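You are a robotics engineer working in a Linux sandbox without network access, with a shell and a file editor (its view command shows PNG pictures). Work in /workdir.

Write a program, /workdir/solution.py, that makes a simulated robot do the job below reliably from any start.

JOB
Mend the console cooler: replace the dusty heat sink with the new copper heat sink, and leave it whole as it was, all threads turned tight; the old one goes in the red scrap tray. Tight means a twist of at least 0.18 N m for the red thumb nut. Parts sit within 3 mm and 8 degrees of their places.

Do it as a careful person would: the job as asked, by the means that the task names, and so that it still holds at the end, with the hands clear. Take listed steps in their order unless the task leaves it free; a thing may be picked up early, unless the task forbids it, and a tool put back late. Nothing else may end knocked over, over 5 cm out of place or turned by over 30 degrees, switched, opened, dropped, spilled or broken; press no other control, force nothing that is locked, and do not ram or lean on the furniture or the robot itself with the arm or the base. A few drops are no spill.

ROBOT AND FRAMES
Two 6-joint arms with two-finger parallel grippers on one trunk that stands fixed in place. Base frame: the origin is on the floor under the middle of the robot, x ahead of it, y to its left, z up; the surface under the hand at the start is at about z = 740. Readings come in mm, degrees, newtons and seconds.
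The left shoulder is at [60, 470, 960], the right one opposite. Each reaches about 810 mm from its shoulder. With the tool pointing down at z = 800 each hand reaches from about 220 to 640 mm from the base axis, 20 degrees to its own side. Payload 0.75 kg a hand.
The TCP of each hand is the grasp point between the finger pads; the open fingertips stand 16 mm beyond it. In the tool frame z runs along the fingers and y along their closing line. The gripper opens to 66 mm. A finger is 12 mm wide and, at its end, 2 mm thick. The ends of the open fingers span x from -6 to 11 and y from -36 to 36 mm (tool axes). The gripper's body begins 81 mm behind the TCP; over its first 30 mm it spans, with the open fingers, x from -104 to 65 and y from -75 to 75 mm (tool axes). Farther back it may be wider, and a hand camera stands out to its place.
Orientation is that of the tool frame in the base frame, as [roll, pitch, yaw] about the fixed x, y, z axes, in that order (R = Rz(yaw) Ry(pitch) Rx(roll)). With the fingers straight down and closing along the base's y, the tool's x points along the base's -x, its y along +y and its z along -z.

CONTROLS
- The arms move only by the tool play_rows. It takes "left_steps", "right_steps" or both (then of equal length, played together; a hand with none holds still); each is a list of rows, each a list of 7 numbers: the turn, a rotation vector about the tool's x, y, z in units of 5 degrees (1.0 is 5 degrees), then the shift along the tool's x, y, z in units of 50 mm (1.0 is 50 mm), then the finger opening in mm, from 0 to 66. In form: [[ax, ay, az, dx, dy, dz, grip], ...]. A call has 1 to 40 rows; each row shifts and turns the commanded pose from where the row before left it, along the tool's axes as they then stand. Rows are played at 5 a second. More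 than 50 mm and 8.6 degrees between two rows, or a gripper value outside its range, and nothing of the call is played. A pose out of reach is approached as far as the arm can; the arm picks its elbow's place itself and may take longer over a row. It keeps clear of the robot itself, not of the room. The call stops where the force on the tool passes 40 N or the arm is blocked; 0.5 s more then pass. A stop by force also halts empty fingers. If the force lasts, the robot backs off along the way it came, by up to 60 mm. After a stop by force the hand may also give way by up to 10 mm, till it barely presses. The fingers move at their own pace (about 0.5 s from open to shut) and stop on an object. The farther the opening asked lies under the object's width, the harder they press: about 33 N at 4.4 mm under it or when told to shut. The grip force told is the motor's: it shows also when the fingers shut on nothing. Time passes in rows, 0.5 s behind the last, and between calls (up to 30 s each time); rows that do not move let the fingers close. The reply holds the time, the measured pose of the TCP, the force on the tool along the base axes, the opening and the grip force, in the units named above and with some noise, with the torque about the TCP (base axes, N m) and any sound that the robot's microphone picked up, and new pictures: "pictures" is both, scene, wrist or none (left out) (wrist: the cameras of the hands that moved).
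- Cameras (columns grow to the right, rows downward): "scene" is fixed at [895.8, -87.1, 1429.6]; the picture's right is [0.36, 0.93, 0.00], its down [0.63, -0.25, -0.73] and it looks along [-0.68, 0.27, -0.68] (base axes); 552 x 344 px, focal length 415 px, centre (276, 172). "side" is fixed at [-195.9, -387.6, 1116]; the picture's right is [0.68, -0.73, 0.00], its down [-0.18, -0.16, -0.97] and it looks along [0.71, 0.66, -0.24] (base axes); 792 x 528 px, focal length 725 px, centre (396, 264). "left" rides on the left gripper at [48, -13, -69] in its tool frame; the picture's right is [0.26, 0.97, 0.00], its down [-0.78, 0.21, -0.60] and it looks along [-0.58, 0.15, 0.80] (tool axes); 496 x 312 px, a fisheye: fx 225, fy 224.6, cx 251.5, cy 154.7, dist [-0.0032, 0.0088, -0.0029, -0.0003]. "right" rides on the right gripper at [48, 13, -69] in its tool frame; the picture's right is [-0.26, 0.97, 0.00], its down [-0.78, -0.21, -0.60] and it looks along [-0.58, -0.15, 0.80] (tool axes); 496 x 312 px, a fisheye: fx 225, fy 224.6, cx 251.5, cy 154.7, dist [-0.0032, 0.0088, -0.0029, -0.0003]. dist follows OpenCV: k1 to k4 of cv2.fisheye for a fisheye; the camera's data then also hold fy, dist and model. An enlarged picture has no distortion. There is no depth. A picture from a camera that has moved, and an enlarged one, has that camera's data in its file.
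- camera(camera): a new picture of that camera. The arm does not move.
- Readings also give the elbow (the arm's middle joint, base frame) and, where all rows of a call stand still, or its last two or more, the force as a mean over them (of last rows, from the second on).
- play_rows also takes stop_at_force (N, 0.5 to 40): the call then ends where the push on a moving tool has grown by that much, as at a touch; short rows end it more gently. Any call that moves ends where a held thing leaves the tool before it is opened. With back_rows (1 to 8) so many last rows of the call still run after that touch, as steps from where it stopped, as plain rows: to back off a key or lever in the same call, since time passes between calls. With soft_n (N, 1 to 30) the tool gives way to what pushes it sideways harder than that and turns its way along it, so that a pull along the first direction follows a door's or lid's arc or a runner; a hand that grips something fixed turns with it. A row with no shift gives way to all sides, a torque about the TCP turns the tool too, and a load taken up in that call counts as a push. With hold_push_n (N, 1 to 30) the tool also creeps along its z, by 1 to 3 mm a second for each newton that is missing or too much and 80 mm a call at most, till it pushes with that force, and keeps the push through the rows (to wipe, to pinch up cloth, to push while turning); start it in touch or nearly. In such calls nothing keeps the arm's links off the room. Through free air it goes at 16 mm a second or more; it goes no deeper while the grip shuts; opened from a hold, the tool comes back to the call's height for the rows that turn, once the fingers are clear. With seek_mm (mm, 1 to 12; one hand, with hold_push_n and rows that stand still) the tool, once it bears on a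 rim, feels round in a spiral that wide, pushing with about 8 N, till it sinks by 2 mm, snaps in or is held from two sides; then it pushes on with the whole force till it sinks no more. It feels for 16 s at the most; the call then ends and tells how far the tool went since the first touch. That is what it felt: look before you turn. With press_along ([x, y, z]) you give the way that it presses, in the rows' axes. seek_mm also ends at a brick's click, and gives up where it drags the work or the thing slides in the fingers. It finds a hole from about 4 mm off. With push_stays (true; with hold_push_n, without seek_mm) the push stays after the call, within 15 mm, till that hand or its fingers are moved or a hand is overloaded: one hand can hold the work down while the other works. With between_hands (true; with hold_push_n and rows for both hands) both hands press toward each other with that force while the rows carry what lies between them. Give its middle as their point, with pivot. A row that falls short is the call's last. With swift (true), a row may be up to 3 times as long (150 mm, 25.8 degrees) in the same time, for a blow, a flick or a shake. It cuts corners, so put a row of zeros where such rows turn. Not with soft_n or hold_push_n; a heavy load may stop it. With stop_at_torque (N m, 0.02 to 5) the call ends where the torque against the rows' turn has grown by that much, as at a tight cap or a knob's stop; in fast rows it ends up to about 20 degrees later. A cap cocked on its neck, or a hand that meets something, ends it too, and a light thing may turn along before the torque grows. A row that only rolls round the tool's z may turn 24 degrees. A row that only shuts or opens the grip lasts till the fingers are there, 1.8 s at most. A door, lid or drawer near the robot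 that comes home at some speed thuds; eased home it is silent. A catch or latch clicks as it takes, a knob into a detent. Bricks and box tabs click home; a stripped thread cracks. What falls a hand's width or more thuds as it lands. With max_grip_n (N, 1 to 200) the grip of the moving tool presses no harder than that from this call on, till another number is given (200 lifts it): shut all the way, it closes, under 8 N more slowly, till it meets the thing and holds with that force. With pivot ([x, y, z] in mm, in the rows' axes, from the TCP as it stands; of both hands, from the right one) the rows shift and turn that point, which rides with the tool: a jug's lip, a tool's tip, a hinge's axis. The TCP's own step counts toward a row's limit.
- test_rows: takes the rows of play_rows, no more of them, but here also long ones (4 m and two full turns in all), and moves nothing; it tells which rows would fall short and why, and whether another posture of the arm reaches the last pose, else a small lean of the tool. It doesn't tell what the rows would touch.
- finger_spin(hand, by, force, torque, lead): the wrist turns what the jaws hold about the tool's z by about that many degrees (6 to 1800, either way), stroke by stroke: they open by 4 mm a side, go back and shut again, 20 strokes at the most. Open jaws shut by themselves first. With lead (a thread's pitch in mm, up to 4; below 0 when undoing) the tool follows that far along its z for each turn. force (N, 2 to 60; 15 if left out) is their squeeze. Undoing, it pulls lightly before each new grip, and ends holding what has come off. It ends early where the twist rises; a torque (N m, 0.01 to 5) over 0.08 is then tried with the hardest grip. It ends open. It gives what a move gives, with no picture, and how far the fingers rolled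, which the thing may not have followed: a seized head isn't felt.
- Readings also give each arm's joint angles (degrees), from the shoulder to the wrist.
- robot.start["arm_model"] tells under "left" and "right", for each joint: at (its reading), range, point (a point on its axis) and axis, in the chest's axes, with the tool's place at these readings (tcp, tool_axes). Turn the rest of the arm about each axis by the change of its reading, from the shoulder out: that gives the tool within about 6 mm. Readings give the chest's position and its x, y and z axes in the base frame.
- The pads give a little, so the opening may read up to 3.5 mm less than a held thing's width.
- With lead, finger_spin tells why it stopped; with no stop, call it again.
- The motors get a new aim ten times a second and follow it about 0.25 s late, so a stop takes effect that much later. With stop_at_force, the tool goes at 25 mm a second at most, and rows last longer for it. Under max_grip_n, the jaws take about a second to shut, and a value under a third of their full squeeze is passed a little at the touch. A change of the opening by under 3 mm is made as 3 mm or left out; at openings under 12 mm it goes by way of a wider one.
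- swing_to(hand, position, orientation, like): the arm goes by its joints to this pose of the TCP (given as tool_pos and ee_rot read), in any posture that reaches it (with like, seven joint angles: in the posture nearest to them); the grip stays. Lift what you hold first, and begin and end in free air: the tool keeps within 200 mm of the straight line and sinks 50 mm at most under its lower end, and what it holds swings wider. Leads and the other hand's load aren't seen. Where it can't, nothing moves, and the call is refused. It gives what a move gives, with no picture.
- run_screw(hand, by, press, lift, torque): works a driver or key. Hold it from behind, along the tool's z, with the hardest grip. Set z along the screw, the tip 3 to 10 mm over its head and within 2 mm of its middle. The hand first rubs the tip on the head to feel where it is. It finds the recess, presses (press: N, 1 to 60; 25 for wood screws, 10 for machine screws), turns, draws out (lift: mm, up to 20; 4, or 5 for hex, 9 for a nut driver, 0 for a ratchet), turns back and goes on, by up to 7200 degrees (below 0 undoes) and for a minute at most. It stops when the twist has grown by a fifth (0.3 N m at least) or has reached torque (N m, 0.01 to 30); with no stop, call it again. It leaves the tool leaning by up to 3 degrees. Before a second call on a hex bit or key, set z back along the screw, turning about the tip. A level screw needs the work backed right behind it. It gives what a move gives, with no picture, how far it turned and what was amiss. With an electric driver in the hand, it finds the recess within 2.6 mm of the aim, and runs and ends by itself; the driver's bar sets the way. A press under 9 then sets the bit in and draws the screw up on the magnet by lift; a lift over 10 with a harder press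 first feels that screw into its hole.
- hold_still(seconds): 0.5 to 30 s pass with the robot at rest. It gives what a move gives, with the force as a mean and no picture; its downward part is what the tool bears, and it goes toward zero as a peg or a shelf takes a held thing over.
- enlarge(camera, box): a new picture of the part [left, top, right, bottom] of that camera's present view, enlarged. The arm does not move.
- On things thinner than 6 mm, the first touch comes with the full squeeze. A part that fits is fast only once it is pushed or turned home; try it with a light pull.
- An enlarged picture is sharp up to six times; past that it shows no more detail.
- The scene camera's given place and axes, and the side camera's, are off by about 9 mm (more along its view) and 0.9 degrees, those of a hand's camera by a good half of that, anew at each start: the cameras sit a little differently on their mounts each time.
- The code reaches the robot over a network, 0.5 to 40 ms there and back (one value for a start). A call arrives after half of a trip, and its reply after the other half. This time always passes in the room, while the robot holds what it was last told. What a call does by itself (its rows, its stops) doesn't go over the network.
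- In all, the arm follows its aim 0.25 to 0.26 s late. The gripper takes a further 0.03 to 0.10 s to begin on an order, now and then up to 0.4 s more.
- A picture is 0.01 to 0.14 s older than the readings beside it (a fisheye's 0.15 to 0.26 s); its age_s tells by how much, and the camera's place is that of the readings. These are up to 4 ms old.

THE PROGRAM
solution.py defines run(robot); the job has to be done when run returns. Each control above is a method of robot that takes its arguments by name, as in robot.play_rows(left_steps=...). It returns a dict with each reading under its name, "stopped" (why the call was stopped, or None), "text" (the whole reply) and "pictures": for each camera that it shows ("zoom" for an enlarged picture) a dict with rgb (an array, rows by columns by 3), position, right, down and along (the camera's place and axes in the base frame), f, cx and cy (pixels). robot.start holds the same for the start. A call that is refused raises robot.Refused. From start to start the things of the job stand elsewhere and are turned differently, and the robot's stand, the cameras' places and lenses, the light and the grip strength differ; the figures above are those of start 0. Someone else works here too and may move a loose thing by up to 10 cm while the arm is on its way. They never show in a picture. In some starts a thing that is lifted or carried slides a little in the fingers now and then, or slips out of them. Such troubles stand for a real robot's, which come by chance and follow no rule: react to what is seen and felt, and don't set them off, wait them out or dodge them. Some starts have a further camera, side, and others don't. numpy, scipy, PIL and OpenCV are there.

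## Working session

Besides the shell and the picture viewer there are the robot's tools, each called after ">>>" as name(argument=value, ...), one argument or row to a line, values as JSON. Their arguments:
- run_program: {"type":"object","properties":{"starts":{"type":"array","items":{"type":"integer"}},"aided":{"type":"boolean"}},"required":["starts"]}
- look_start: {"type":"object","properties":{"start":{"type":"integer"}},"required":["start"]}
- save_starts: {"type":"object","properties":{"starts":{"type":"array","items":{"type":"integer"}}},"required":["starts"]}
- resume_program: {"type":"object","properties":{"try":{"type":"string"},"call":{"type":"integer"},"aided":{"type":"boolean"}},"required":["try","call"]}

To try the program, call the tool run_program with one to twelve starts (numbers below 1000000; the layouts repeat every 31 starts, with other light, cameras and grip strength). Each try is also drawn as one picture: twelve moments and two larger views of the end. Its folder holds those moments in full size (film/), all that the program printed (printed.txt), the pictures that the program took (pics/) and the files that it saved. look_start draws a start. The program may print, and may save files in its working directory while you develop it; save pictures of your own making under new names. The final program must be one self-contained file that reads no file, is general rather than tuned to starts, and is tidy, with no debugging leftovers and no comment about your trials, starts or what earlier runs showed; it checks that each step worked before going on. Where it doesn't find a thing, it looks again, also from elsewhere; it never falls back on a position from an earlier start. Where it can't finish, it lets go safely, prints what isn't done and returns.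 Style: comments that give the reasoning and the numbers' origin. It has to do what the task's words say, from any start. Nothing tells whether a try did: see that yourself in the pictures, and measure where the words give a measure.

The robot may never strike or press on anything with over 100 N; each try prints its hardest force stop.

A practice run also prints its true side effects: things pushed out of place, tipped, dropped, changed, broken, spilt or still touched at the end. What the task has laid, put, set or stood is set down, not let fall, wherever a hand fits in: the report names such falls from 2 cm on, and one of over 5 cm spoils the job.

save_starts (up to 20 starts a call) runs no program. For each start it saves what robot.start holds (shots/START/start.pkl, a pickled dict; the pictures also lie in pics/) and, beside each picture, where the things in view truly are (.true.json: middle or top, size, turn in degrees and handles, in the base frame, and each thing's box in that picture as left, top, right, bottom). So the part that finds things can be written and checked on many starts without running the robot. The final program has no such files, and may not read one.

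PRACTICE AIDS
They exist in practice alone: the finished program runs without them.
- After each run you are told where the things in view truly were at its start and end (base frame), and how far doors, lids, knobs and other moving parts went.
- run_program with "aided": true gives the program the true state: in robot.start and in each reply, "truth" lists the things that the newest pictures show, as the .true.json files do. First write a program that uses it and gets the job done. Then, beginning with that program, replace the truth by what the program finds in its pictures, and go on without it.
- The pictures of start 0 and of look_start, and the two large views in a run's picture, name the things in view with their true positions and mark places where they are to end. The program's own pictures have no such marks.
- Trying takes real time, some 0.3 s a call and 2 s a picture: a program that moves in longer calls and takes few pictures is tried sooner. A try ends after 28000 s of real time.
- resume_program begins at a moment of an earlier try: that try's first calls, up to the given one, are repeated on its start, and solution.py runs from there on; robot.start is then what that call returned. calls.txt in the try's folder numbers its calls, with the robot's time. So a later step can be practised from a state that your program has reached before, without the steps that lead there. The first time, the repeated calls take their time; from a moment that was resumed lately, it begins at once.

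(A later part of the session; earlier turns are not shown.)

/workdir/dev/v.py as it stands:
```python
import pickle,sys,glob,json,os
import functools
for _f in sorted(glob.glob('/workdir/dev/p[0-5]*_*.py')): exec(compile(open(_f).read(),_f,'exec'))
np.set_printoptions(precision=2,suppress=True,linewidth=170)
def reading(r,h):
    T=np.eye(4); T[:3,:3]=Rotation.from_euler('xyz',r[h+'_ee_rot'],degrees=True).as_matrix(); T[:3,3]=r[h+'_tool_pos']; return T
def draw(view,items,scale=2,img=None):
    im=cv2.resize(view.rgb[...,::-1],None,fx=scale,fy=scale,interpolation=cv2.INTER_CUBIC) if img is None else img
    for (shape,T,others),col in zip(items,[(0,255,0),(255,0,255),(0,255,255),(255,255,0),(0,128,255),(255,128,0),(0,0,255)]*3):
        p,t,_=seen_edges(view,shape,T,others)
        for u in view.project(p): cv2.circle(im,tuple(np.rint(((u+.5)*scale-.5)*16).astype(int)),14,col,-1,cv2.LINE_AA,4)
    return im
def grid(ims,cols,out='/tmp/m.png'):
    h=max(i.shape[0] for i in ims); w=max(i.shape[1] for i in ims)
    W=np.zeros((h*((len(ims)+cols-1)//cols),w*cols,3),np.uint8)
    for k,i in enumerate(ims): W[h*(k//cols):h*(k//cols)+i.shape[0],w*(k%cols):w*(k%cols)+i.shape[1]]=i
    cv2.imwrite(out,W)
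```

>>> run_program(
  starts=[160,162,165,172,156,158,191,193,196,203,187,189],
  aided=true,
)

```text
start 160: the program ran to its end; ended at 1225 s after 953 calls; force stops 0; side effects: none; picture: runs/050_start160/film.png
truly, at the start (base frame, mm): open games console middle [358.0, -128.0, 801.0], turned -133.0 degrees; copper heat sink middle [273.0, -431.0, 764.0], turned 38.0 degrees; blue air collar middle [362.0, -131.0, 813.0], turned -133.0 degrees; processor fan middle [362.0, -131.0, 822.0], turned -133.0 degrees; clamp bar middle [362.0, -131.0, 834.0], turned -133.0 degrees; red thumb nut middle [395.0, -96.0, 846.0], turned -133.0 degrees; red thumb nut middle [329.0, -166.0, 846.0], turned -133.0 degrees; dusty heat sink middle [362.0, -131.0, 787.0], turned -133.0 degrees; scrap tray top [529.0, -43.0, 756.0], turned -133.0 degrees; red scrap tray middle [529.0, -43.0, 766.0], turned -133.0 degrees; console cooler leaflet middle [554.0, -426.0, 873.0], turned -147.0 degrees; beige job board middle [321.0, -184.0, 746.0], turned -133.0 degrees
truly, at the end (base frame, mm): open games console middle [356.0, -131.0, 801.0], turned -133.0 degrees; copper heat sink middle [359.0, -134.0, 787.0], turned 47.0 degrees; blue air collar middle [360.0, -135.0, 813.0], turned -133.0 degrees; processor fan middle [360.0, -135.0, 822.0], turned -133.0 degrees; clamp bar middle [360.0, -135.0, 834.0], turned -133.0 degrees; red thumb nut middle [392.0, -100.0, 846.0], turned 62.0 degrees; red thumb nut middle [327.0, -170.0, 846.0], turned -42.0 degrees; dusty heat sink middle [531.0, -40.0, 772.0], turned 17.0 degrees; scrap tray top [529.0, -44.0, 756.0], turned -133.0 degrees; console cooler leaflet middle [554.0, -426.0, 873.0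], turned -147.0 degrees; beige job board middle [321.0, -184.0, 746.0], turned -133.0 degrees
Trying again: the copper heat sink is not where it was
Trying again: the air collar is not where it was
Trying again: the second thumb nut is not where it was
done
cpu 70.81942982400001

start 162: the program ran to its end; ended at 1225 s after 926 calls; force stops 0; side effects: none; picture: runs/050_start162/film.png
truly, at the start (base frame, mm): open games console middle [386.0, -127.0, 801.0], turned -125.0 degrees; copper heat sink middle [297.0, -288.0, 768.0], turned -96.0 degrees; blue air collar middle [390.0, -130.0, 813.0], turned -125.0 degrees; processor fan middle [390.0, -130.0, 822.0], turned -125.0 degrees; clamp bar middle [390.0, -130.0, 834.0], turned -125.0 degrees; red thumb nut middle [417.0, -91.0, 846.0], turned -125.0 degrees; red thumb nut middle [362.0, -169.0, 846.0], turned -125.0 degrees; dusty heat sink middle [390.0, -130.0, 787.0], turned -125.0 degrees; scrap tray top [558.0, -9.0, 756.0], turned -132.0 degrees; console cooler leaflet middle [597.0, -313.0, 873.0], turned -139.0 degrees; red scrap tray middle [558.0, -9.0, 766.0], turned -132.0 degrees; beige job board middle [352.0, -153.0, 746.0], turned -132.0 degrees
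truly, at the end (base frame, mm): open games console middle [381.0, -131.0, 801.0], turned -127.0 degrees; copper heat sink middle [385.0, -133.0, 787.0], turned -127.0 degrees; blue air collar middle [385.0, -133.0, 813.0], turned -127.0 degrees; processor fan middle [385.0, -132.0, 822.0], turned -127.0 degrees; clamp bar middle [385.0, -134.0, 834.0], turned -127.0 degrees; red thumb nut middle [414.0, -95.0, 846.0], turned -14.0 degrees; red thumb nut middle [356.0, -172.0, 846.0], turned 149.0 degrees; dusty heat sink middle [558.0, -7.0, 772.0], turned 18.0 degrees; scrap tray top [558.0, -9.0, 756.0], turned -132.0 degrees; console cooler leaflet middle [597.0, -313.0, 873.0], turned -139.0 degrees; beige job board middle [352.0, -153.0, 746.0], turned -132.0 degrees
Trying again: the fan is not where it was
done
cpu 54.255839137

start 165: the program ran to its end; ended at 1206 s after 907 calls; force stops 0; side effects: none; picture: runs/050_start165/film.png
truly, at the start (base frame, mm): open games console middle [381.0, -128.0, 801.0], turned -135.0 degrees; copper heat sink middle [295.0, -289.0, 768.0], turned 146.0 degrees; blue air collar middle [384.0, -132.0, 813.0], turned -135.0 degrees; processor fan middle [384.0, -132.0, 822.0], turned -135.0 degrees; clamp bar middle [384.0, -132.0, 834.0], turned -135.0 degrees; red thumb nut middle [418.0, -98.0, 846.0], turned -135.0 degrees; red thumb nut middle [350.0, -166.0, 846.0], turned -135.0 degrees; dusty heat sink middle [384.0, -132.0, 787.0], turned -135.0 degrees; scrap tray top [554.0, -32.0, 756.0], turned -139.0 degrees; console cooler leaflet middle [553.0, -348.0, 873.0], turned -141.0 degrees; beige job board middle [333.0, -150.0, 746.0], turned -139.0 degrees; red scrap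 tray middle [554.0, -32.0, 766.0], turned -139.0 degrees
truly, at the end (base frame, mm): open games console middle [379.0, -130.0, 801.0], turned -135.0 degrees; copper heat sink middle [383.0, -134.0, 787.0], turned -135.0 degrees; blue air collar middle [383.0, -133.0, 813.0], turned -135.0 degrees; processor fan middle [383.0, -133.0, 822.0], turned -135.0 degrees; clamp bar middle [383.0, -135.0, 834.0], turned -135.0 degrees; red thumb nut middle [417.0, -100.0, 846.0], turned 93.0 degrees; red thumb nut middle [349.0, -168.0, 846.0], turned 89.0 degrees; dusty heat sink middle [557.0, -32.0, 772.0], turned 70.0 degrees; scrap tray top [555.0, -32.0, 756.0], turned -139.0 degrees; console cooler leaflet middle [553.0, -348.0, 873.0], turned -141.0 degrees; beige job board middle [333.0, -150.0, 746.0], turned -139.0 degrees
Trying again: the dusty heat sink did not land where the ground should be
Trying again: the fan is not where it was
done
cpu 70.773167777

start 172: the program ran to its end; ended at 1183 s after 884 calls; force stops 0; side effects: none; picture: runs/050_start172/film.png
truly, at the start (base frame, mm): open games console middle [361.0, -135.0, 801.0], turned -133.0 degrees; copper heat sink middle [258.0, -269.0, 768.0], turned -37.0 degrees; blue air collar middle [365.0, -138.0, 813.0], turned -133.0 degrees; processor fan middle [365.0, -138.0, 822.0], turned -133.0 degrees; clamp bar middle [365.0, -138.0, 834.0], turned -133.0 degrees; red thumb nut middle [397.0, -103.0, 846.0], turned -133.0 degrees; red thumb nut middle [332.0, -174.0, 846.0], turned -133.0 degrees; dusty heat sink middle [365.0, -138.0, 787.0], turned -133.0 degrees; scrap tray top [553.0, -36.0, 756.0], turned -135.0 degrees; console cooler leaflet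 middle [562.0, -399.0, 873.0], turned -152.0 degrees; beige job board middle [340.0, -169.0, 746.0], turned -135.0 degrees; red scrap tray middle [553.0, -36.0, 766.0], turned -135.0 degrees
truly, at the end (base frame, mm): open games console middle [360.0, -136.0, 801.0], turned -133.0 degrees; copper heat sink middle [364.0, -140.0, 787.0], turned 47.0 degrees; blue air collar middle [364.0, -140.0, 813.0], turned -133.0 degrees; processor fan middle [364.0, -139.0, 822.0], turned -133.0 degrees; clamp bar middle [364.0, -141.0, 834.0], turned -133.0 degrees; red thumb nut middle [397.0, -105.0, 846.0], turned 18.0 degrees; red thumb nut middle [331.0, -175.0, 846.0], turned -24.0 degrees; dusty heat sink middle [554.0, -35.0, 772.0], turned 59.0 degrees; scrap tray top [553.0, -36.0, 756.0], turned -135.0 degrees; console cooler leaflet middle [562.0, -399.0, 873.0], turned -152.0 degrees; beige job board middle [340.0, -169.0, 746.0], turned -135.0 degrees
done
cpu 50.558650742000005

start 156: the program ran to its end; ended at 1154 s after 887 calls; force stops 0; side effects: none; picture: runs/050_start156/film.png
truly, at the start (base frame, mm): open games console middle [392.0, -117.0, 801.0], turned -140.0 degrees; copper heat sink middle [290.0, -320.0, 768.0], turned -74.0 degrees; blue air collar middle [396.0, -121.0, 813.0], turned -140.0 degrees; processor fan middle [396.0, -121.0, 822.0], turned -140.0 degrees; clamp bar middle [396.0, -121.0, 834.0], turned -140.0 degrees; red thumb nut middle [432.0, -90.0, 846.0], turned -140.0 degrees; red thumb nut middle [359.0, -152.0, 846.0], turned -140.0 degrees; dusty heat sink middle [396.0, -121.0, 787.0], turned -140.0 degrees; scrap tray top [571.0, -5.0, 756.0], turned -138.0 degrees; console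 cooler leaflet middle [527.0, -369.0, 873.0], turned -130.0 degrees; beige job board middle [354.0, -130.0, 746.0], turned -138.0 degrees; red scrap tray middle [571.0, -5.0, 766.0], turned -138.0 degrees
truly, at the end (base frame, mm): open games console middle [388.0, -122.0, 801.0], turned -140.0 degrees; copper heat sink middle [391.0, -125.0, 787.0], turned -140.0 degrees; blue air collar middle [392.0, -126.0, 813.0], turned -140.0 degrees; processor fan middle [391.0, -126.0, 822.0], turned -140.0 degrees; clamp bar middle [391.0, -126.0, 834.0], turned -140.0 degrees; red thumb nut middle [428.0, -95.0, 846.0], turned 66.0 degrees; red thumb nut middle [355.0, -157.0, 846.0], turned -10.0 degrees; dusty heat sink middle [570.0, -4.0, 772.0], turned -137.0 degrees; scrap tray top [571.0, -6.0, 756.0], turned -138.0 degrees; console cooler leaflet middle [527.0, -369.0, 873.0], turned -130.0 degrees; beige job board middle [353.0, -130.0, 746.0], turned -138.0 degrees
done
cpu 63.708900697000004

start 158: the program ran to its end; ended at 1153 s after 926 calls; force stops 0; side effects: none; picture: runs/050_start158/film.png
truly, at the start (base frame, mm): open games console middle [430.0, -160.0, 801.0], turned -146.0 degrees; copper heat sink middle [322.0, -398.0, 768.0], turned 125.0 degrees; blue air collar middle [433.0, -164.0, 813.0], turned -146.0 degrees; processor fan middle [433.0, -164.0, 822.0], turned -146.0 degrees; clamp bar middle [433.0, -164.0, 834.0], turned -146.0 degrees; red thumb nut middle [472.0, -137.0, 846.0], turned -146.0 degrees; red thumb nut middle [393.0, -191.0, 846.0], turned -146.0 degrees; dusty heat sink middle [433.0, -164.0, 787.0], turned -146.0 degrees; scrap tray top [641.0, -77.0, 756.0], turned -140.0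 degrees; beige job board middle [418.0, -193.0, 746.0], turned -140.0 degrees; console cooler leaflet middle [611.0, -430.0, 873.0], turned -144.0 degrees; red scrap tray middle [641.0, -77.0, 766.0], turned -140.0 degrees
truly, at the end (base frame, mm): open games console middle [427.0, -163.0, 801.0], turned -147.0 degrees; copper heat sink middle [430.0, -167.0, 787.0], turned -147.0 degrees; blue air collar middle [429.0, -167.0, 813.0], turned -147.0 degrees; processor fan middle [429.0, -166.0, 822.0], turned -147.0 degrees; clamp bar middle [430.0, -167.0, 834.0], turned -147.0 degrees; red thumb nut middle [470.0, -141.0, 846.0], turned -63.0 degrees; red thumb nut middle [389.0, -193.0, 846.0], turned 84.0 degrees; dusty heat sink middle [622.0, -73.0, 772.0], turned -140.0 degrees; scrap tray top [640.0, -76.0, 756.0], turned -140.0 degrees; beige job board middle [418.0, -193.0, 746.0], turned -140.0 degrees; console cooler leaflet middle [611.0, -430.0, 873.0], turned -144.0 degrees
Trying again: the fan is not where it was
done
cpu 46.647270083

start 191: the program ran to its end; ended at 1244 s after 977 calls; force stops 0; side effects: none; picture: runs/050_start191/film.png
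truly, at the start (base frame, mm): open games console middle [358.0, -128.0, 801.0], turned -133.0 degrees; copper heat sink middle [273.0, -431.0, 764.0], turned 38.0 degrees; blue air collar middle [362.0, -131.0, 813.0], turned -133.0 degrees; processor fan middle [362.0, -131.0, 822.0], turned -133.0 degrees; clamp bar middle [362.0, -131.0, 834.0], turned -133.0 degrees; red thumb nut middle [395.0, -96.0, 846.0], turned -133.0 degrees; red thumb nut middle [329.0, -166.0, 846.0], turned -133.0 degrees; dusty heat sink middle [362.0, -131.0, 787.0], turned -133.0 degrees; scrap tray top [529.0, -43.0, 756.0], turned -133.0 degrees; red scrap tray middle [529.0, -43.0, 766.0], turned -133.0 degrees; beige job board middle [321.0, -184.0, 746.0], turned -133.0 degrees; console cooler leaflet middle [554.0, -426.0, 873.0], turned -147.0 degrees
truly, at the end (base frame, mm): open games console middle [355.0, -131.0, 801.0], turned -134.0 degrees; copper heat sink middle [359.0, -134.0, 787.0], turned 46.0 degrees; blue air collar middle [358.0, -134.0, 813.0], turned -134.0 degrees; processor fan middle [359.0, -134.0, 822.0], turned -134.0 degrees; clamp bar middle [359.0, -134.0, 834.0], turned -134.0 degrees; red thumb nut middle [392.0, -99.0, 846.0], turned 104.0 degrees; red thumb nut middle [325.0, -169.0, 846.0], turned -1.0 degrees; dusty heat sink middle [533.0, -41.0, 772.0], turned 17.0 degrees; scrap tray top [529.0, -43.0, 756.0], turned -133.0 degrees; console cooler leaflet middle [554.0, -426.0, 873.0], turned -147.0 degrees; beige job board middle [321.0, -184.0, 746.0], turned -133.0 degrees
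Trying again: the second thumb nut is not where it was
Trying again: the second thumb nut is not where it was
Trying again: the second thumb nut is not where it was
Trying again: the second thumb nut is not where it was
done
cpu 67.515836734

start 193: the program ran to its end; ended at 1230 s after 928 calls; force stops 0; side effects: none; picture: runs/050_start193/film.png
truly, at the start (base frame, mm): open games console middle [386.0, -127.0, 801.0], turned -125.0 degrees; copper heat sink middle [297.0, -288.0, 768.0], turned -96.0 degrees; blue air collar middle [390.0, -130.0, 813.0], turned -125.0 degrees; processor fan middle [390.0, -130.0, 822.0], turned -125.0 degrees; clamp bar middle [390.0, -130.0, 834.0], turned -125.0 degrees; red thumb nut middle [417.0, -91.0, 846.0], turned -125.0 degrees; red thumb nut middle [362.0, -169.0, 846.0], turned -125.0 degrees; dusty heat sink middle [390.0, -130.0, 787.0], turned -125.0 degrees; scrap tray top [558.0, -9.0, 756.0], turned -132.0 degrees; console cooler leaflet middle [597.0, -313.0, 873.0], turned -139.0 degrees; red scrap tray middle [558.0, -9.0, 766.0], turned -132.0 degrees; beige job board middle [352.0, -153.0, 746.0], turned -132.0 degrees
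truly, at the end (base frame, mm): open games console middle [385.0, -128.0, 801.0], turned -126.0 degrees; copper heat sink middle [389.0, -130.0, 787.0], turned -126.0 degrees; blue air collar middle [389.0, -131.0, 813.0], turned -126.0 degrees; processor fan middle [389.0, -130.0, 822.0], turned -126.0 degrees; clamp bar middle [389.0, -131.0, 834.0], turned -126.0 degrees; red thumb nut middle [417.0, -91.0, 846.0], turned -6.0 degrees; red thumb nut middle [361.0, -170.0, 846.0], turned -8.0 degrees; dusty heat sink middle [562.0, -4.0, 772.0], turned 62.0 degrees; scrap tray top [558.0, -9.0, 756.0], turned -132.0 degrees; console cooler leaflet middle [597.0, -313.0, 873.0], turned -139.0 degrees; beige job board middle [353.0, -153.0, 746.0], turned -132.0 degrees
Trying again: the clamp bar is not where it was
done
cpu 62.949164204999995

start 196: the program ran to its end; ended at 1199 s after 936 calls; force stops 0; side effects: none; picture: runs/050_start196/film.png
truly, at the start (base frame, mm): open games console middle [381.0, -128.0, 801.0], turned -135.0 degrees; copper heat sink middle [295.0, -289.0, 768.0], turned 146.0 degrees; blue air collar middle [384.0, -132.0, 813.0], turned -135.0 degrees; processor fan middle [384.0, -132.0, 822.0], turned -135.0 degrees; clamp bar middle [384.0, -132.0, 834.0], turned -135.0 degrees; red thumb nut middle [418.0, -98.0, 846.0], turned -135.0 degrees; red thumb nut middle [350.0, -166.0, 846.0], turned -135.0 degrees; dusty heat sink middle [384.0, -132.0, 787.0], turned -135.0 degrees; scrap tray top [554.0, -32.0, 756.0], turned -139.0 degrees; beige job board middle [333.0, -150.0, 746.0], turned -139.0 degrees; red scrap tray middle [554.0, -32.0, 766.0], turned -139.0 degrees; console cooler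 leaflet middle [553.0, -348.0, 873.0], turned -141.0 degrees
truly, at the end (base frame, mm): open games console middle [378.0, -132.0, 801.0], turned -136.0 degrees; copper heat sink middle [381.0, -135.0, 787.0], turned -136.0 degrees; blue air collar middle [382.0, -135.0, 813.0], turned -136.0 degrees; processor fan middle [382.0, -135.0, 822.0], turned -136.0 degrees; clamp bar middle [382.0, -135.0, 834.0], turned -136.0 degrees; red thumb nut middle [416.0, -102.0, 846.0], turned 89.0 degrees; red thumb nut middle [347.0, -169.0, 846.0], turned 42.0 degrees; dusty heat sink middle [558.0, -30.0, 772.0], turned 70.0 degrees; scrap tray top [554.0, -33.0, 756.0], turned -139.0 degrees; console cooler leaflet middle [553.0, -348.0, 873.0], turned -141.0 degrees; beige job board middle [332.0, -150.0, 746.0], turned -139.0 degrees
Trying again: the first thumb nut is not where it was
done
cpu 63.555910022000006

start 203: the program ran to its end; ended at 1173 s after 907 calls; force stops 0; side effects: none; picture: runs/050_start203/film.png
truly, at the start (base frame, mm): open games console middle [361.0, -135.0, 801.0], turned -133.0 degrees; copper heat sink middle [258.0, -269.0, 768.0], turned -37.0 degrees; blue air collar middle [365.0, -138.0, 813.0], turned -133.0 degrees; processor fan middle [365.0, -138.0, 822.0], turned -133.0 degrees; clamp bar middle [365.0, -138.0, 834.0], turned -133.0 degrees; red thumb nut middle [397.0, -103.0, 846.0], turned -133.0 degrees; red thumb nut middle [332.0, -174.0, 846.0], turned -133.0 degrees; dusty heat sink middle [365.0, -138.0, 787.0], turned -133.0 degrees; scrap tray top [553.0, -36.0, 756.0], turned -135.0 degrees; console cooler leaflet middle [562.0, -399.0, 873.0], turned -152.0 degrees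; beige job board middle [340.0, -169.0, 746.0], turned -135.0 degrees; red scrap tray middle [553.0, -36.0, 766.0], turned -135.0 degrees
truly, at the end (base frame, mm): open games console middle [360.0, -136.0, 801.0], turned -133.0 degrees; copper heat sink middle [364.0, -139.0, 787.0], turned 47.0 degrees; blue air collar middle [364.0, -139.0, 813.0], turned -133.0 degrees; processor fan middle [364.0, -139.0, 822.0], turned -133.0 degrees; clamp bar middle [365.0, -139.0, 834.0], turned -133.0 degrees; red thumb nut middle [397.0, -104.0, 846.0], turned -60.0 degrees; red thumb nut middle [331.0, -174.0, 846.0], turned -2.0 degrees; dusty heat sink middle [558.0, -30.0, 772.0], turned 15.0 degrees; scrap tray top [553.0, -36.0, 756.0], turned -135.0 degrees; console cooler leaflet middle [562.0, -399.0, 873.0], turned -152.0 degrees; beige job board middle [340.0, -169.0, 746.0], turned -135.0 degrees
Trying again: the clamp bar is not where it was
done
cpu 56.624630135

start 187: the program ran to its end; ended at 1157 s after 906 calls; force stops 0; side effects: none; picture: runs/050_start187/film.png
truly, at the start (base frame, mm): open games console middle [392.0, -117.0, 801.0], turned -140.0 degrees; copper heat sink middle [290.0, -320.0, 768.0], turned -74.0 degrees; blue air collar middle [396.0, -121.0, 813.0], turned -140.0 degrees; processor fan middle [396.0, -121.0, 822.0], turned -140.0 degrees; clamp bar middle [396.0, -121.0, 834.0], turned -140.0 degrees; red thumb nut middle [432.0, -90.0, 846.0], turned -140.0 degrees; red thumb nut middle [359.0, -152.0, 846.0], turned -140.0 degrees; dusty heat sink middle [396.0, -121.0, 787.0], turned -140.0 degrees; scrap tray top [571.0, -6.0, 756.0], turned -138.0 degrees; console cooler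 leaflet middle [527.0, -369.0, 873.0], turned -130.0 degrees; beige job board middle [354.0, -130.0, 746.0], turned -138.0 degrees; red scrap tray middle [571.0, -6.0, 766.0], turned -138.0 degrees
truly, at the end (base frame, mm): open games console middle [391.0, -120.0, 801.0], turned -140.0 degrees; copper heat sink middle [394.0, -124.0, 787.0], turned -140.0 degrees; blue air collar middle [394.0, -124.0, 813.0], turned -140.0 degrees; processor fan middle [395.0, -124.0, 822.0], turned -140.0 degrees; clamp bar middle [394.0, -124.0, 834.0], turned -140.0 degrees; red thumb nut middle [431.0, -94.0, 846.0], turned 32.0 degrees; red thumb nut middle [357.0, -155.0, 846.0], turned -50.0 degrees; dusty heat sink middle [573.0, -6.0, 772.0], turned -138.0 degrees; scrap tray top [571.0, -6.0, 756.0], turned -138.0 degrees; console cooler leaflet middle [527.0, -369.0, 873.0], turned -130.0 degrees; beige job board middle [353.0, -131.0, 746.0], turned -138.0 degrees
done
cpu 58.520120262

start 189: the program ran to its end; ended at 1141 s after 889 calls; force stops 0; side effects: none; picture: runs/050_start189/film.png
truly, at the start (base frame, mm): open games console middle [430.0, -160.0, 801.0], turned -146.0 degrees; copper heat sink middle [322.0, -398.0, 768.0], turned 125.0 degrees; blue air collar middle [433.0, -164.0, 813.0], turned -146.0 degrees; processor fan middle [433.0, -164.0, 822.0], turned -146.0 degrees; clamp bar middle [433.0, -164.0, 834.0], turned -146.0 degrees; red thumb nut middle [473.0, -137.0, 846.0], turned -146.0 degrees; red thumb nut middle [393.0, -191.0, 846.0], turned -146.0 degrees; dusty heat sink middle [433.0, -164.0, 787.0], turned -146.0 degrees; scrap tray top [641.0, -77.0, 756.0], turned -140.0 degrees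; beige job board middle [418.0, -193.0, 746.0], turned -140.0 degrees; console cooler leaflet middle [611.0, -430.0, 873.0], turned -144.0 degrees; red scrap tray middle [641.0, -77.0, 766.0], turned -140.0 degrees
truly, at the end (base frame, mm): open games console middle [426.0, -163.0, 801.0], turned -147.0 degrees; copper heat sink middle [429.0, -167.0, 787.0], turned -147.0 degrees; blue air collar middle [429.0, -167.0, 813.0], turned -147.0 degrees; processor fan middle [429.0, -167.0, 822.0], turned -147.0 degrees; clamp bar middle [429.0, -167.0, 834.0], turned -147.0 degrees; red thumb nut middle [469.0, -141.0, 846.0], turned -75.0 degrees; red thumb nut middle [388.0, -193.0, 846.0], turned 62.0 degrees; dusty heat sink middle [620.0, -72.0, 772.0], turned -140.0 degrees; scrap tray top [639.0, -75.0, 756.0], turned -140.0 degrees; beige job board middle [418.0, -193.0, 746.0], turned -140.0 degrees; console cooler leaflet middle [611.0, -430.0, 873.0], turned -144.0 degrees
done
cpu 49.850186402
```

```bash
cd /workdir/runs; for d in 050_*; do echo "== $d"; grep -B4 -A0 "RECOVER" $d/log.txt | cut -c1-230; grep TEXT $d/log.txt | cut -c1-200 | grep -v "TEXT None \[\]" | head; done
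```

```text
== 050_start156
== 050_start158
 280   408   lift miss [-0.   0.2 -0.4] [1.5, 1.5, -6.8] 49.2
 281   409   lift miss [-0.1  0.3 -0.7] [0.9, 0.6, -6.7] 49.2
 282   410   lift miss [-0.5 -0.8 -0.3] [0.6, -0.1, -6.4] 49.2
 284   415    TEXT stopped in row 14 (right hand): the held thing left the tool; the commanded pose is now the measured one ['heard: thud']
 284   415 RECOVER the fan is not where it was | console 429 -160 801 y-146 t0; copper 322 -398 768 y125 t0; collar 431 -164 813 y-146 t0; fan 460 -297 774 y-91 t0; bar 557 -288 744 y-140 t0; nut 477 -275 759 y-68 t0; nut 423 -307
 284   415    TEXT stopped in row 14 (right hand): the held thing left the tool; the commanded pose is now the measured one ['heard: thud']
== 050_start160
 387   549   fit p48 dusty heat sink 0.84 929 moved [ 0.2 -0.2 -0.2 -0.5  0.2  0. ]
 387   549 STEP fit the copper heat sink
 387   549   plan copper heat sink right lean 0 [ 355. -134.  770.] -133 True
 391   558   fit p49 copper heat sink 0.32 1023 moved [15.6  5.2  0.3 -5.7 -2.8 -6.6]
 391   558 RECOVER the copper heat sink is not where it was | console 358 -128 801 y-133 t0; copper 274 -432 764 y39 t17; collar 498 -255 750 y-133 t0; fan 559 -180 747 y-133 t0; bar 403 -344 744 y-133 t0; nut 294 -637 747 y-68 t0
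--
 434   612   fit p55 copper heat sink 0.90 967 moved [ 0.4 -0.6 -0.  -0.6 -0.9  0.5]
 434   612 STEP fit the air collar
 434   612   plan air collar right lean 0 [ 355. -134.  803.] -133 True
 438   617   fit p56 air collar 0.26 517 moved [-1.8 11.  -1.3 -0.5  0.6  0.2]
 438   617 RECOVER the air collar is not where it was | console 358 -128 801 y-133 t0; copper 362 -131 787 y47 t0; collar 521 -274 750 y-133 t0; fan 559 -180 747 y-133 t0; bar 403 -344 744 y-133 t0; nut 294 -637 747 y-68 t0; nut 3
--
 716   950   fit p85 console 0.81 550 moved [ 0.2  0.4 -0.7  0.1 -0.   0.1]
 729   961   lower 8.2 12:12.6(-0.7,-0.3)-2 10:8.4(-0.3,0.4)-0 8.9:8.4(-0.2,0.4)2 6.9:8.3(-0.2,0.4)4 4.9:8.2(-0.2,0.4)10 2.9:8.5(-0.3,0.3)2
 733   964   fit p86 console 0.85 594 moved [-0.1  0.4  0.3  0.1  0.   0.1]
 733   964   fit p86 second thumb nut 0.58 211 moved [-0.1 -0.4  2.9  0.1 -0.   0. ]
 733   964 RECOVER the second thumb nut is not where it was | console 358 -128 801 y-133 t0; copper 362 -131 787 y47 t0; collar 362 -132 813 y-133 t0; fan 363 -132 822 y-133 t0; bar 363 -132 835 y-133 t0; nut 394 -97 846 y118 t0; 
== 050_start162
 467   669   fit p57 air collar 0.69 511 moved [-0.5 -0.2 -0.8 -0.6 -0.6 -0.1]
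 467   669 STEP fit the fan
 467   669   plan fan right lean 0 [ 388. -131.  815.] -126 True
 471   678   fit p58 fan 0.18 363 moved [ 2.1 -6.7  0.4 -1.3  2.9  2.5]
 471   678 RECOVER the fan is not where it was | console 385 -128 801 y-126 t0; copper 389 -131 787 y-126 t0; collar 389 -130 813 y-126 t0; fan 290 -709 747 y-130 t0; bar 311 -590 744 y153 t0; nut 546 -177 747 y10 t0; nut 311 -438
== 050_start165
 365   556   held p47 dusty heat sink 0.82 871 moved [-1.5 -0.1 -0.3  0.1  1.6  0.2]
 367   557   fit p48 scrap tray 0.99 41 moved [-0.9 -0.4 -0.1  0.1  0.2  0.2]
 373   564   lower None 37:32.1(-0.6,-0.3)-6 29:27.7(-0.2,-1.1)0 21:22.9(-0.5,0.7)0 13:13.2(-1.0,0.5)-0 5:9.8(0.7,1.6)1
 375   566   lower 7.7 2:7.7(1.3,2.1)0 -1:7.4(1.2,2.0)-3
 375   566 RECOVER the dusty heat sink did not land where the ground should be | console 380 -129 801 y-135 t0; copper 295 -289 768 y146 t0; collar 318 -582 750 y131 t0; fan 268 -635 747 y40 t0; bar 471 -232 744 y-140 t0; nut 395 
--
 480   682   fit p60 air collar 0.71 514 moved [-1.1  0.8 -1.  -0.2 -0.2  0.1]
 480   682 STEP fit the fan
 480   682   plan fan right lean 15 [ 379. -131.  815.] -135 True
 485   694   fit p61 fan 0.11 365 moved [-5.   2.6  0.3  0.7  0.8  4.3]
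 485   694 RECOVER the fan is not where it was | console 380 -129 801 y-135 t0; copper 384 -132 787 y-135 t0; collar 385 -133 813 y-135 t0; fan 235 -701 747 y40 t0; bar 471 -232 744 y-140 t0; nut 395 -307 747 y103 t0; nut 545 -170
== 050_start172
== 050_start187
== 050_start189
== 050_start191
 672   891   twist first thumb nut -164:0.05 -161:0.05 -157:0.02 -153:0.08 -141:0.12 -136:0.08 -124:0.07 -112:0.03 -100:0.02 -88:0.13 -83:0.11 -71:0.09 -59:0.11 -47:0.10 -35:0.04 -23:0.05 -11:0.08 1:0.05 13:0.10 25:0.10
 672   891 STEP screw on the second thumb nut
 672   891   plan second thumb nut right lean 6 [ 320. -167.  839.] -133 True
 676   897   fit p78 second thumb nut 0.42 214 moved [-0.  -0.2  0.8 -0.1  0.9  0.1]
 676   897 RECOVER the second thumb nut is not where it was | console 358 -128 801 y-133 t0; copper 362 -131 787 y47 t0; collar 362 -131 813 y-133 t0; fan 363 -131 822 y-133 t0; bar 362 -131 835 y-133 t0; nut 395 -96 846 y158 t0; 
--
 684   906   fit p80 second thumb nut 0.57 223 moved [ 2.2  1.   3.2 -0.8  1.9 -0. ]
 684   906   plan second thumb nut right lean 0 [ 320. -167.  839.] -133 True
 688   911   fit p81 second thumb nut 0.43 215 moved [0.9 0.9 1.  1.4 2.9 1.1]
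 691   914   fit p82 second thumb nut 0.43 214 moved [ 0.6 -0.3 -0.4 -0.1  0.2 -0. ]
 691   914 RECOVER the second thumb nut is not where it was | console 358 -128 801 y-133 t0; copper 362 -131 787 y47 t0; collar 362 -131 813 y-133 t0; fan 363 -131 822 y-133 t0; bar 362 -131 835 y-133 t0; nut 395 -96 846 y158 t0; 
--
 697   922   cand p83 second thumb nut [('0.37', 326, -404), ('0.02', 335, -425), ('0.02', 314, -184), ('0.02', 329, -247), ('0.01', 306, -388), ('0.01', 308, -215)]
 699   924   fit p84 second thumb nut 0.57 223 moved [ 1.5 -0.   4.4 -1.2  2.4  0.3]
 699   924   plan second thumb nut right lean 0 [ 320. -167.  839.] -133 True
 703   929   fit p85 second thumb nut 0.43 215 moved [ 0.7  0.7 -0.3 -0.8  2.3  0.4]
 703   929 RECOVER the second thumb nut is not where it was | console 358 -128 801 y-133 t0; copper 362 -131 787 y47 t0; collar 362 -131 813 y-133 t0; fan 363 -131 822 y-133 t0; bar 362 -131 835 y-133 t0; nut 395 -96 846 y158 t0; 
--
 709   937   cand p86 second thumb nut [('0.37', 326, -404), ('0.02', 338, -424), ('0.02', 329, -247), ('0.02', 306, -217), ('0.01', 306, -388)]
 711   938   fit p87 second thumb nut 0.57 223 moved [ 1.7  0.1  3.5 -1.1  2.2 -0.2]
 711   938   plan second thumb nut right lean 0 [ 320. -167.  839.] -133 True
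 715   943   fit p88 second thumb nut 0.43 215 moved [ 0.8  1.  -1.3  0.2 -1.9  0. ]
 715   943 RECOVER the second thumb nut is not where it was | console 358 -128 801 y-133 t0; copper 362 -131 787 y47 t0; collar 362 -131 813 y-133 t0; fan 363 -131 822 y-133 t0; bar 362 -131 835 y-133 t0; nut 395 -96 846 y158 t0; 
== 050_start193
 537   740   lift miss [ 3.3 -1.4  3. ] [5.8, -1.0, -6.5] 15.1
 538   740   lift miss [ 1.9 -0.5  1.9] [3.8, 0.1, -7.7] 15.1
 539   743    TEXT stopped in row 3 (right hand): the held thing left the tool; the commanded pose is now the measured one []
 539   743   lift miss [ 2.4 -0.5  3.2] [1.0, -0.5, 0.1] 0.0
 539   743 RECOVER the clamp bar is not where it was | console 385 -127 801 y-125 t0; copper 390 -130 787 y-125 t0; collar 390 -130 813 y-126 t0; fan 390 -129 822 y-126 t0; bar 426 -571 744 y57 t0; nut 487 -242 747 y86 t0; nut 556
 539   743    TEXT stopped in row 3 (right hand): the held thing left the tool; the commanded pose is now the measured one []
== 050_start196
 553   743   fit p66 clamp bar 0.67 241 moved [-0.4  0.4  1.   0.  -0.9 -0.3]
 553   743 STEP screw on the first thumb nut
 553   743   plan first thumb nut right lean 0 [415. -99. 838.] -45 True
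 557   748   fit p67 first thumb nut 0.43 214 moved [ 1.   0.4  0.1 -0.5 -0.3  0. ]
 557   748 RECOVER the first thumb nut is not where it was | console 381 -128 801 y-135 t0; copper 384 -132 787 y-135 t0; collar 385 -132 813 y-135 t0; fan 385 -132 822 y-135 t0; bar 385 -132 834 y-135 t0; nut 519 -203 747 y106 t0
== 050_start203
 257   390   lift miss [-0.7 -0.3 -2.3] [1.2, 0.2, -7.3] 15.1
 258   392   lift miss [-1.  -0.7 -2.2] [0.4, 1.4, -5.3] 15.1
 259   393   lift miss [-0.8 -1.1 -2.9] [0.4, 0.5, -5.8] 15.1
 261   397    TEXT stopped in row 10 (right hand): the held thing left the tool; the commanded pose is now the measured one ['heard: thud']
 261   397 RECOVER the clamp bar is not where it was | console 361 -135 801 y-133 t0; copper 258 -270 768 y-37 t0; collar 364 -138 813 y-133 t0; fan 364 -138 822 y-133 t0; bar 460 -289 744 y-141 t0; nut 311 -299 759 y-58 t0; nut 3
 261   397    TEXT stopped in row 10 (right hand): the held thing left the tool; the commanded pose is now the measured one ['heard: thud']
```

```bash
cd /workdir/dev; cat show.py | head -40; grep -n "least" p3_models.py; sed -n 170,215p p3_models.py; sed -n 1,128p p3_models.py
```

```text
from v import *
log=pickle.load(open(sys.argv[1]+'/log.pkl','rb')); ims=[]
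for i in map(int,sys.argv[3:]):
    l=log[i]; im=list(l['out']['pictures'].values())[0]['rgb'][...,::-1].copy(); im=np.clip((im/255.)**.7*255,0,255).astype(np.uint8); cv2.putText(im,'%d %s'%(i,l.get('tag')),(4,14),0,.5,(0,255,255),1,cv2.LINE_AA); ims.append(im)
grid(ims,int(sys.argv[2]))
175:        self.least = 0.43 if period == 1 else 0.5   # share of its edges that a fit has to find

    def __init__(self, name, shape, size, colour, period, tips=0.0, seat=None, marks=(), entry=0.0,
                 alike=()):
        self.name, self.shape, self.size, self.colour = name, shape, np.array(size, float), colour
        self.period, self.tips, self.seat, self.entry, self.alike = period, tips, seat, entry, alike
        self.least = 0.43 if period == 1 else 0.5   # share of its edges that a fit has to find
        self.marks = np.array([(*mark, 0.0) for mark in marks])
        self.T = None           # its pose, once it is found
        self.seated = False     # it sits in the console and moves with it
        self.spot = None        # the place kept free to lay it down
        self.askew = False      # it may lie at any height, and not flat

    def sigma(self, spread, height, tilt):
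        """The uncertainty of its pose, for a fit. A narrow side hardly shows its tilt, and would
        take any that suits the shading; so it is allowed less of it."""
        tilts = tilt * np.minimum(self.size[1::-1] / 54, 1) ** 2
        return spread, spread, height, *tilts, np.degrees(2 * spread / norm(self.size[:2]))

    def corners(self):
        return np.array([(*c, z) for c in rect(0, 0, *self.size[:2]) for z in (0, self.size[2])])


def make_things():
    red, holes = (1.1, -0.15, 3.9), [(-STUD_X, 0), (STUD_X, 0)]
    fins = [shift(k * FIN_PITCH) for k in (-1, 1)] + [shift(0, y) for y in (-14, -7, 7, 14)]
    sinks = [Thing(name, sink_shape(), (54, 54, 32), colour, 180, 22, shift(z=19), square(54), 5, fins)
             for name, colour in (('dusty heat sink', (0.2, -0.18, 3.7)),
                                  ('copper heat sink', (0.48, -0.33, 4.2)))]
    nuts = [Thing(name, nut_shape(), (27, 27, 15), red, 1, 4, shift(x, 0, 87), [(0, 0)], 11)
            for name, x in (('first thumb nut', -STUD_X), ('second thumb nut', STUD_X))]
    return [
        Thing('job board', board_shape(), (620, 240, 12), (0.09, -0.03, 4.9), 180),
        Thing('console', console_shape(), (216, 176, 18.2), (-0.45, 0.28, 4.2), 360,
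              alike=[shift(0, -10) @ rot_z(180)]),
        Thing('scrap tray', tray_shape(), (100, 100, 26.5), red, 90),
        *sinks,
        Thing('air collar', collar_shape(), (115, 54, 12), (-0.38, 0.42, 4.4), 180,
              5, shift(z=51), holes, 45),
        Thing('fan', fan_shape(), (50, 50, 15), (0.04, -0.07, 3.2), 90,
              6, shift(z=63), [(20, 20), (-20, -20)], 8),
        Thing('clamp bar', bar_shape(), (117, 16, 9), (0.04, -0.04, 4.8), 180,
              3.5, shift(z=78), holes, 20, [shift(-7), shift(7)]),
        *nuts]

# ---------------------------------------------------------------------------
# The things of the job
#
# Sizes were measured in the hand cameras' pictures. Each thing's origin lies under its
# middle, at the level of its foot. The console's lies under the cooler, with x along the
# line of the two studs and y towards the four ports.
# ---------------------------------------------------------------------------

TABLE = 740.0               # height of the table's top; the job board lies on it
BOARD = TABLE + 12.0
STUD_X, STUD_TOP = 48.0, 98.0
THREAD = 5.9                # how far a nut rises till it is free; it then rests on the stud's tip
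FIN_PITCH = 4.79


def console_shape():
    s = Shape(3.0)
    s.outline(rect(0, -5, 200, 150), 15)            # circuit board
    s.block(rect(0, -5, 216, 166), 0, 14.8)
    s.outline(rect(0, -5, 216, 166.2), 21.4)        # the shell's rim
    s.outline(rect(0, -5, 207.6, 157.8), 21.4)
    s.walls(rect(0, -5, 216, 166), rect(0, -5, 208, 158), 21.2)
    for x in (-30, -10, 10, 30):                    # memory chips
        s.outline(rect(x, -57, 14.3, 10.3), 15.8)
    for x in (-74.85, -47.9, 47.9, 74.85):          # ports
        s.outline(rect(x, 61, 17.6, 16.2), 24.5)
        s.block(rect(x, 61, 17.6, 16.2), 15, 24.5)
    for x, ys in ((-85.9, (25, -30, -45)), (85.9, (30, 15, -45))):      # capacitors
        for y in ys:
            s.circle(x, y, 24.5, 3.65)
            s.block(ngon(x, y, 3.65), 15, 24.5)
    s.outline(square(61.1), 24.1)                   # the socket's frame and the processor in it
    s.walls(square(61.1), square(56), 24)
    s.outline(square(39.4), 16.7)
    s.outline(square(29.6), 18.1)
    for x in (-STUD_X, STUD_X):
        s.post(x, 0, 2.95, 20, STUD_TOP - 1.5)
        s.circle(x, 0, STUD_TOP, 2.0)
    return s


def sink_shape():
    s = Shape(1.5)
    s.block(square(54), 0, 32)
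    s.outline(square(54), 0)
    for corner in square(54):
        s.line((*corner, 0), (*corner, 32))
    for k in range(12):
        s.outline(rect((k - 5.5) * FIN_PITCH, 0, 1.36, 54), 32)
    return s


def collar_shape():
    s = Shape(1.5)
    s.box(square(54), 0, 12)
    s.circle(0, 0, 12, 22.2)
    for side in (1, -1):
        s.box(rect(side * 42.25, 0, 30.5, 19.7), 2.1, 12)
        s.circle(side * STUD_X, 0, 12, 3.7)
        s.post(side * 20.1, side * 20.1, 1.95, 12, 17.5)        # pins that hold the fan
    return s


def fan_shape():
    s = Shape(1.5)
    s.prism(square(50), 0, 15)
    s.block(square(50), 0, 14.2)
    for x, y in square(40.2):
        s.circle(x, y, 15, 2.5)
    s.circle(0, 0, 15, 23.8)
    s.circle(0, 0, 14.5, 8.55)                      # the sticker on the hub
    return s


def bar_shape():
    """Its rounded long edges show 15.5 or 16 mm apart, as the light falls. So the ends and the
    holes get more points: they, not the width, are to tell the distance."""
    s = Shape(4.0)
    s.box(rect(0, 0, 117, 15.7), 0, 9)
    s.spacing = 0.5
    for side in (1, -1):
        s.line((side * 58.5, -7, 9), (side * 58.5, 7, 9))
        s.circle(side * STUD_X, 0, 9, 3.8)
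    return s


def nut_shape():
    """Its ridges stand only 0.3 mm off the mean circle, so it is taken as round."""
    s = Shape(0.7)
    for z, radius in ((15, 12.8), (4.5, 13.6), (15, 3.55)):
        s.circle(0, 0, z, radius)
    s.block(ngon(0, 0, 12.7, 24), 5, 15)
    return s


def tray_shape():
    s = Shape(3.0)
    for k in range(4):                              # the corners are round, so they are left out
        for half, z in ((49.7, 26.5), (49.0, 0)):
            s.line(*apply(rot_z(90 * k), [(half, -40, z), (half, 40, z)]))
    s.block(square(97), 0, 4)
    s.walls(square(97), square(94), 26.3)
    return s


def board_shape():
    s = Shape(8.0)
    s.outline(rect(0, 0, 620, 240), 12)
    s.block(rect(0, 0, 620, 240), 0, 11.8)
    return s


def fingers_shape(opening):
    """The two fingers in the tool's frame, with the outline that the hand's camera sees."""
    s = Shape(1.0)
    for side in (1, -1):
        def at(x, outward, z):
            return x, side * (opening / 2 + outward), z

        s.line(at(-2.1, 0, 16), at(-19.8, 4.9, -34))
        s.line(at(-2.1, 0, 16), at(7.8, 0, 16))
        s.line(at(7.8, 2.0, 16), at(13.8, 15.0, -14))
        s.solid([at(-2.1, 0, 16), at(7.8, 0, 16), at(7.8, 2.0, 16), at(-2.1, 2.0, 16),
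                 at(-19.8, 4.9, -34), at(17.8, 4.9, -34), at(17.8, 23.7, -34), at(-10, 23.7, -34)])
    return s
```

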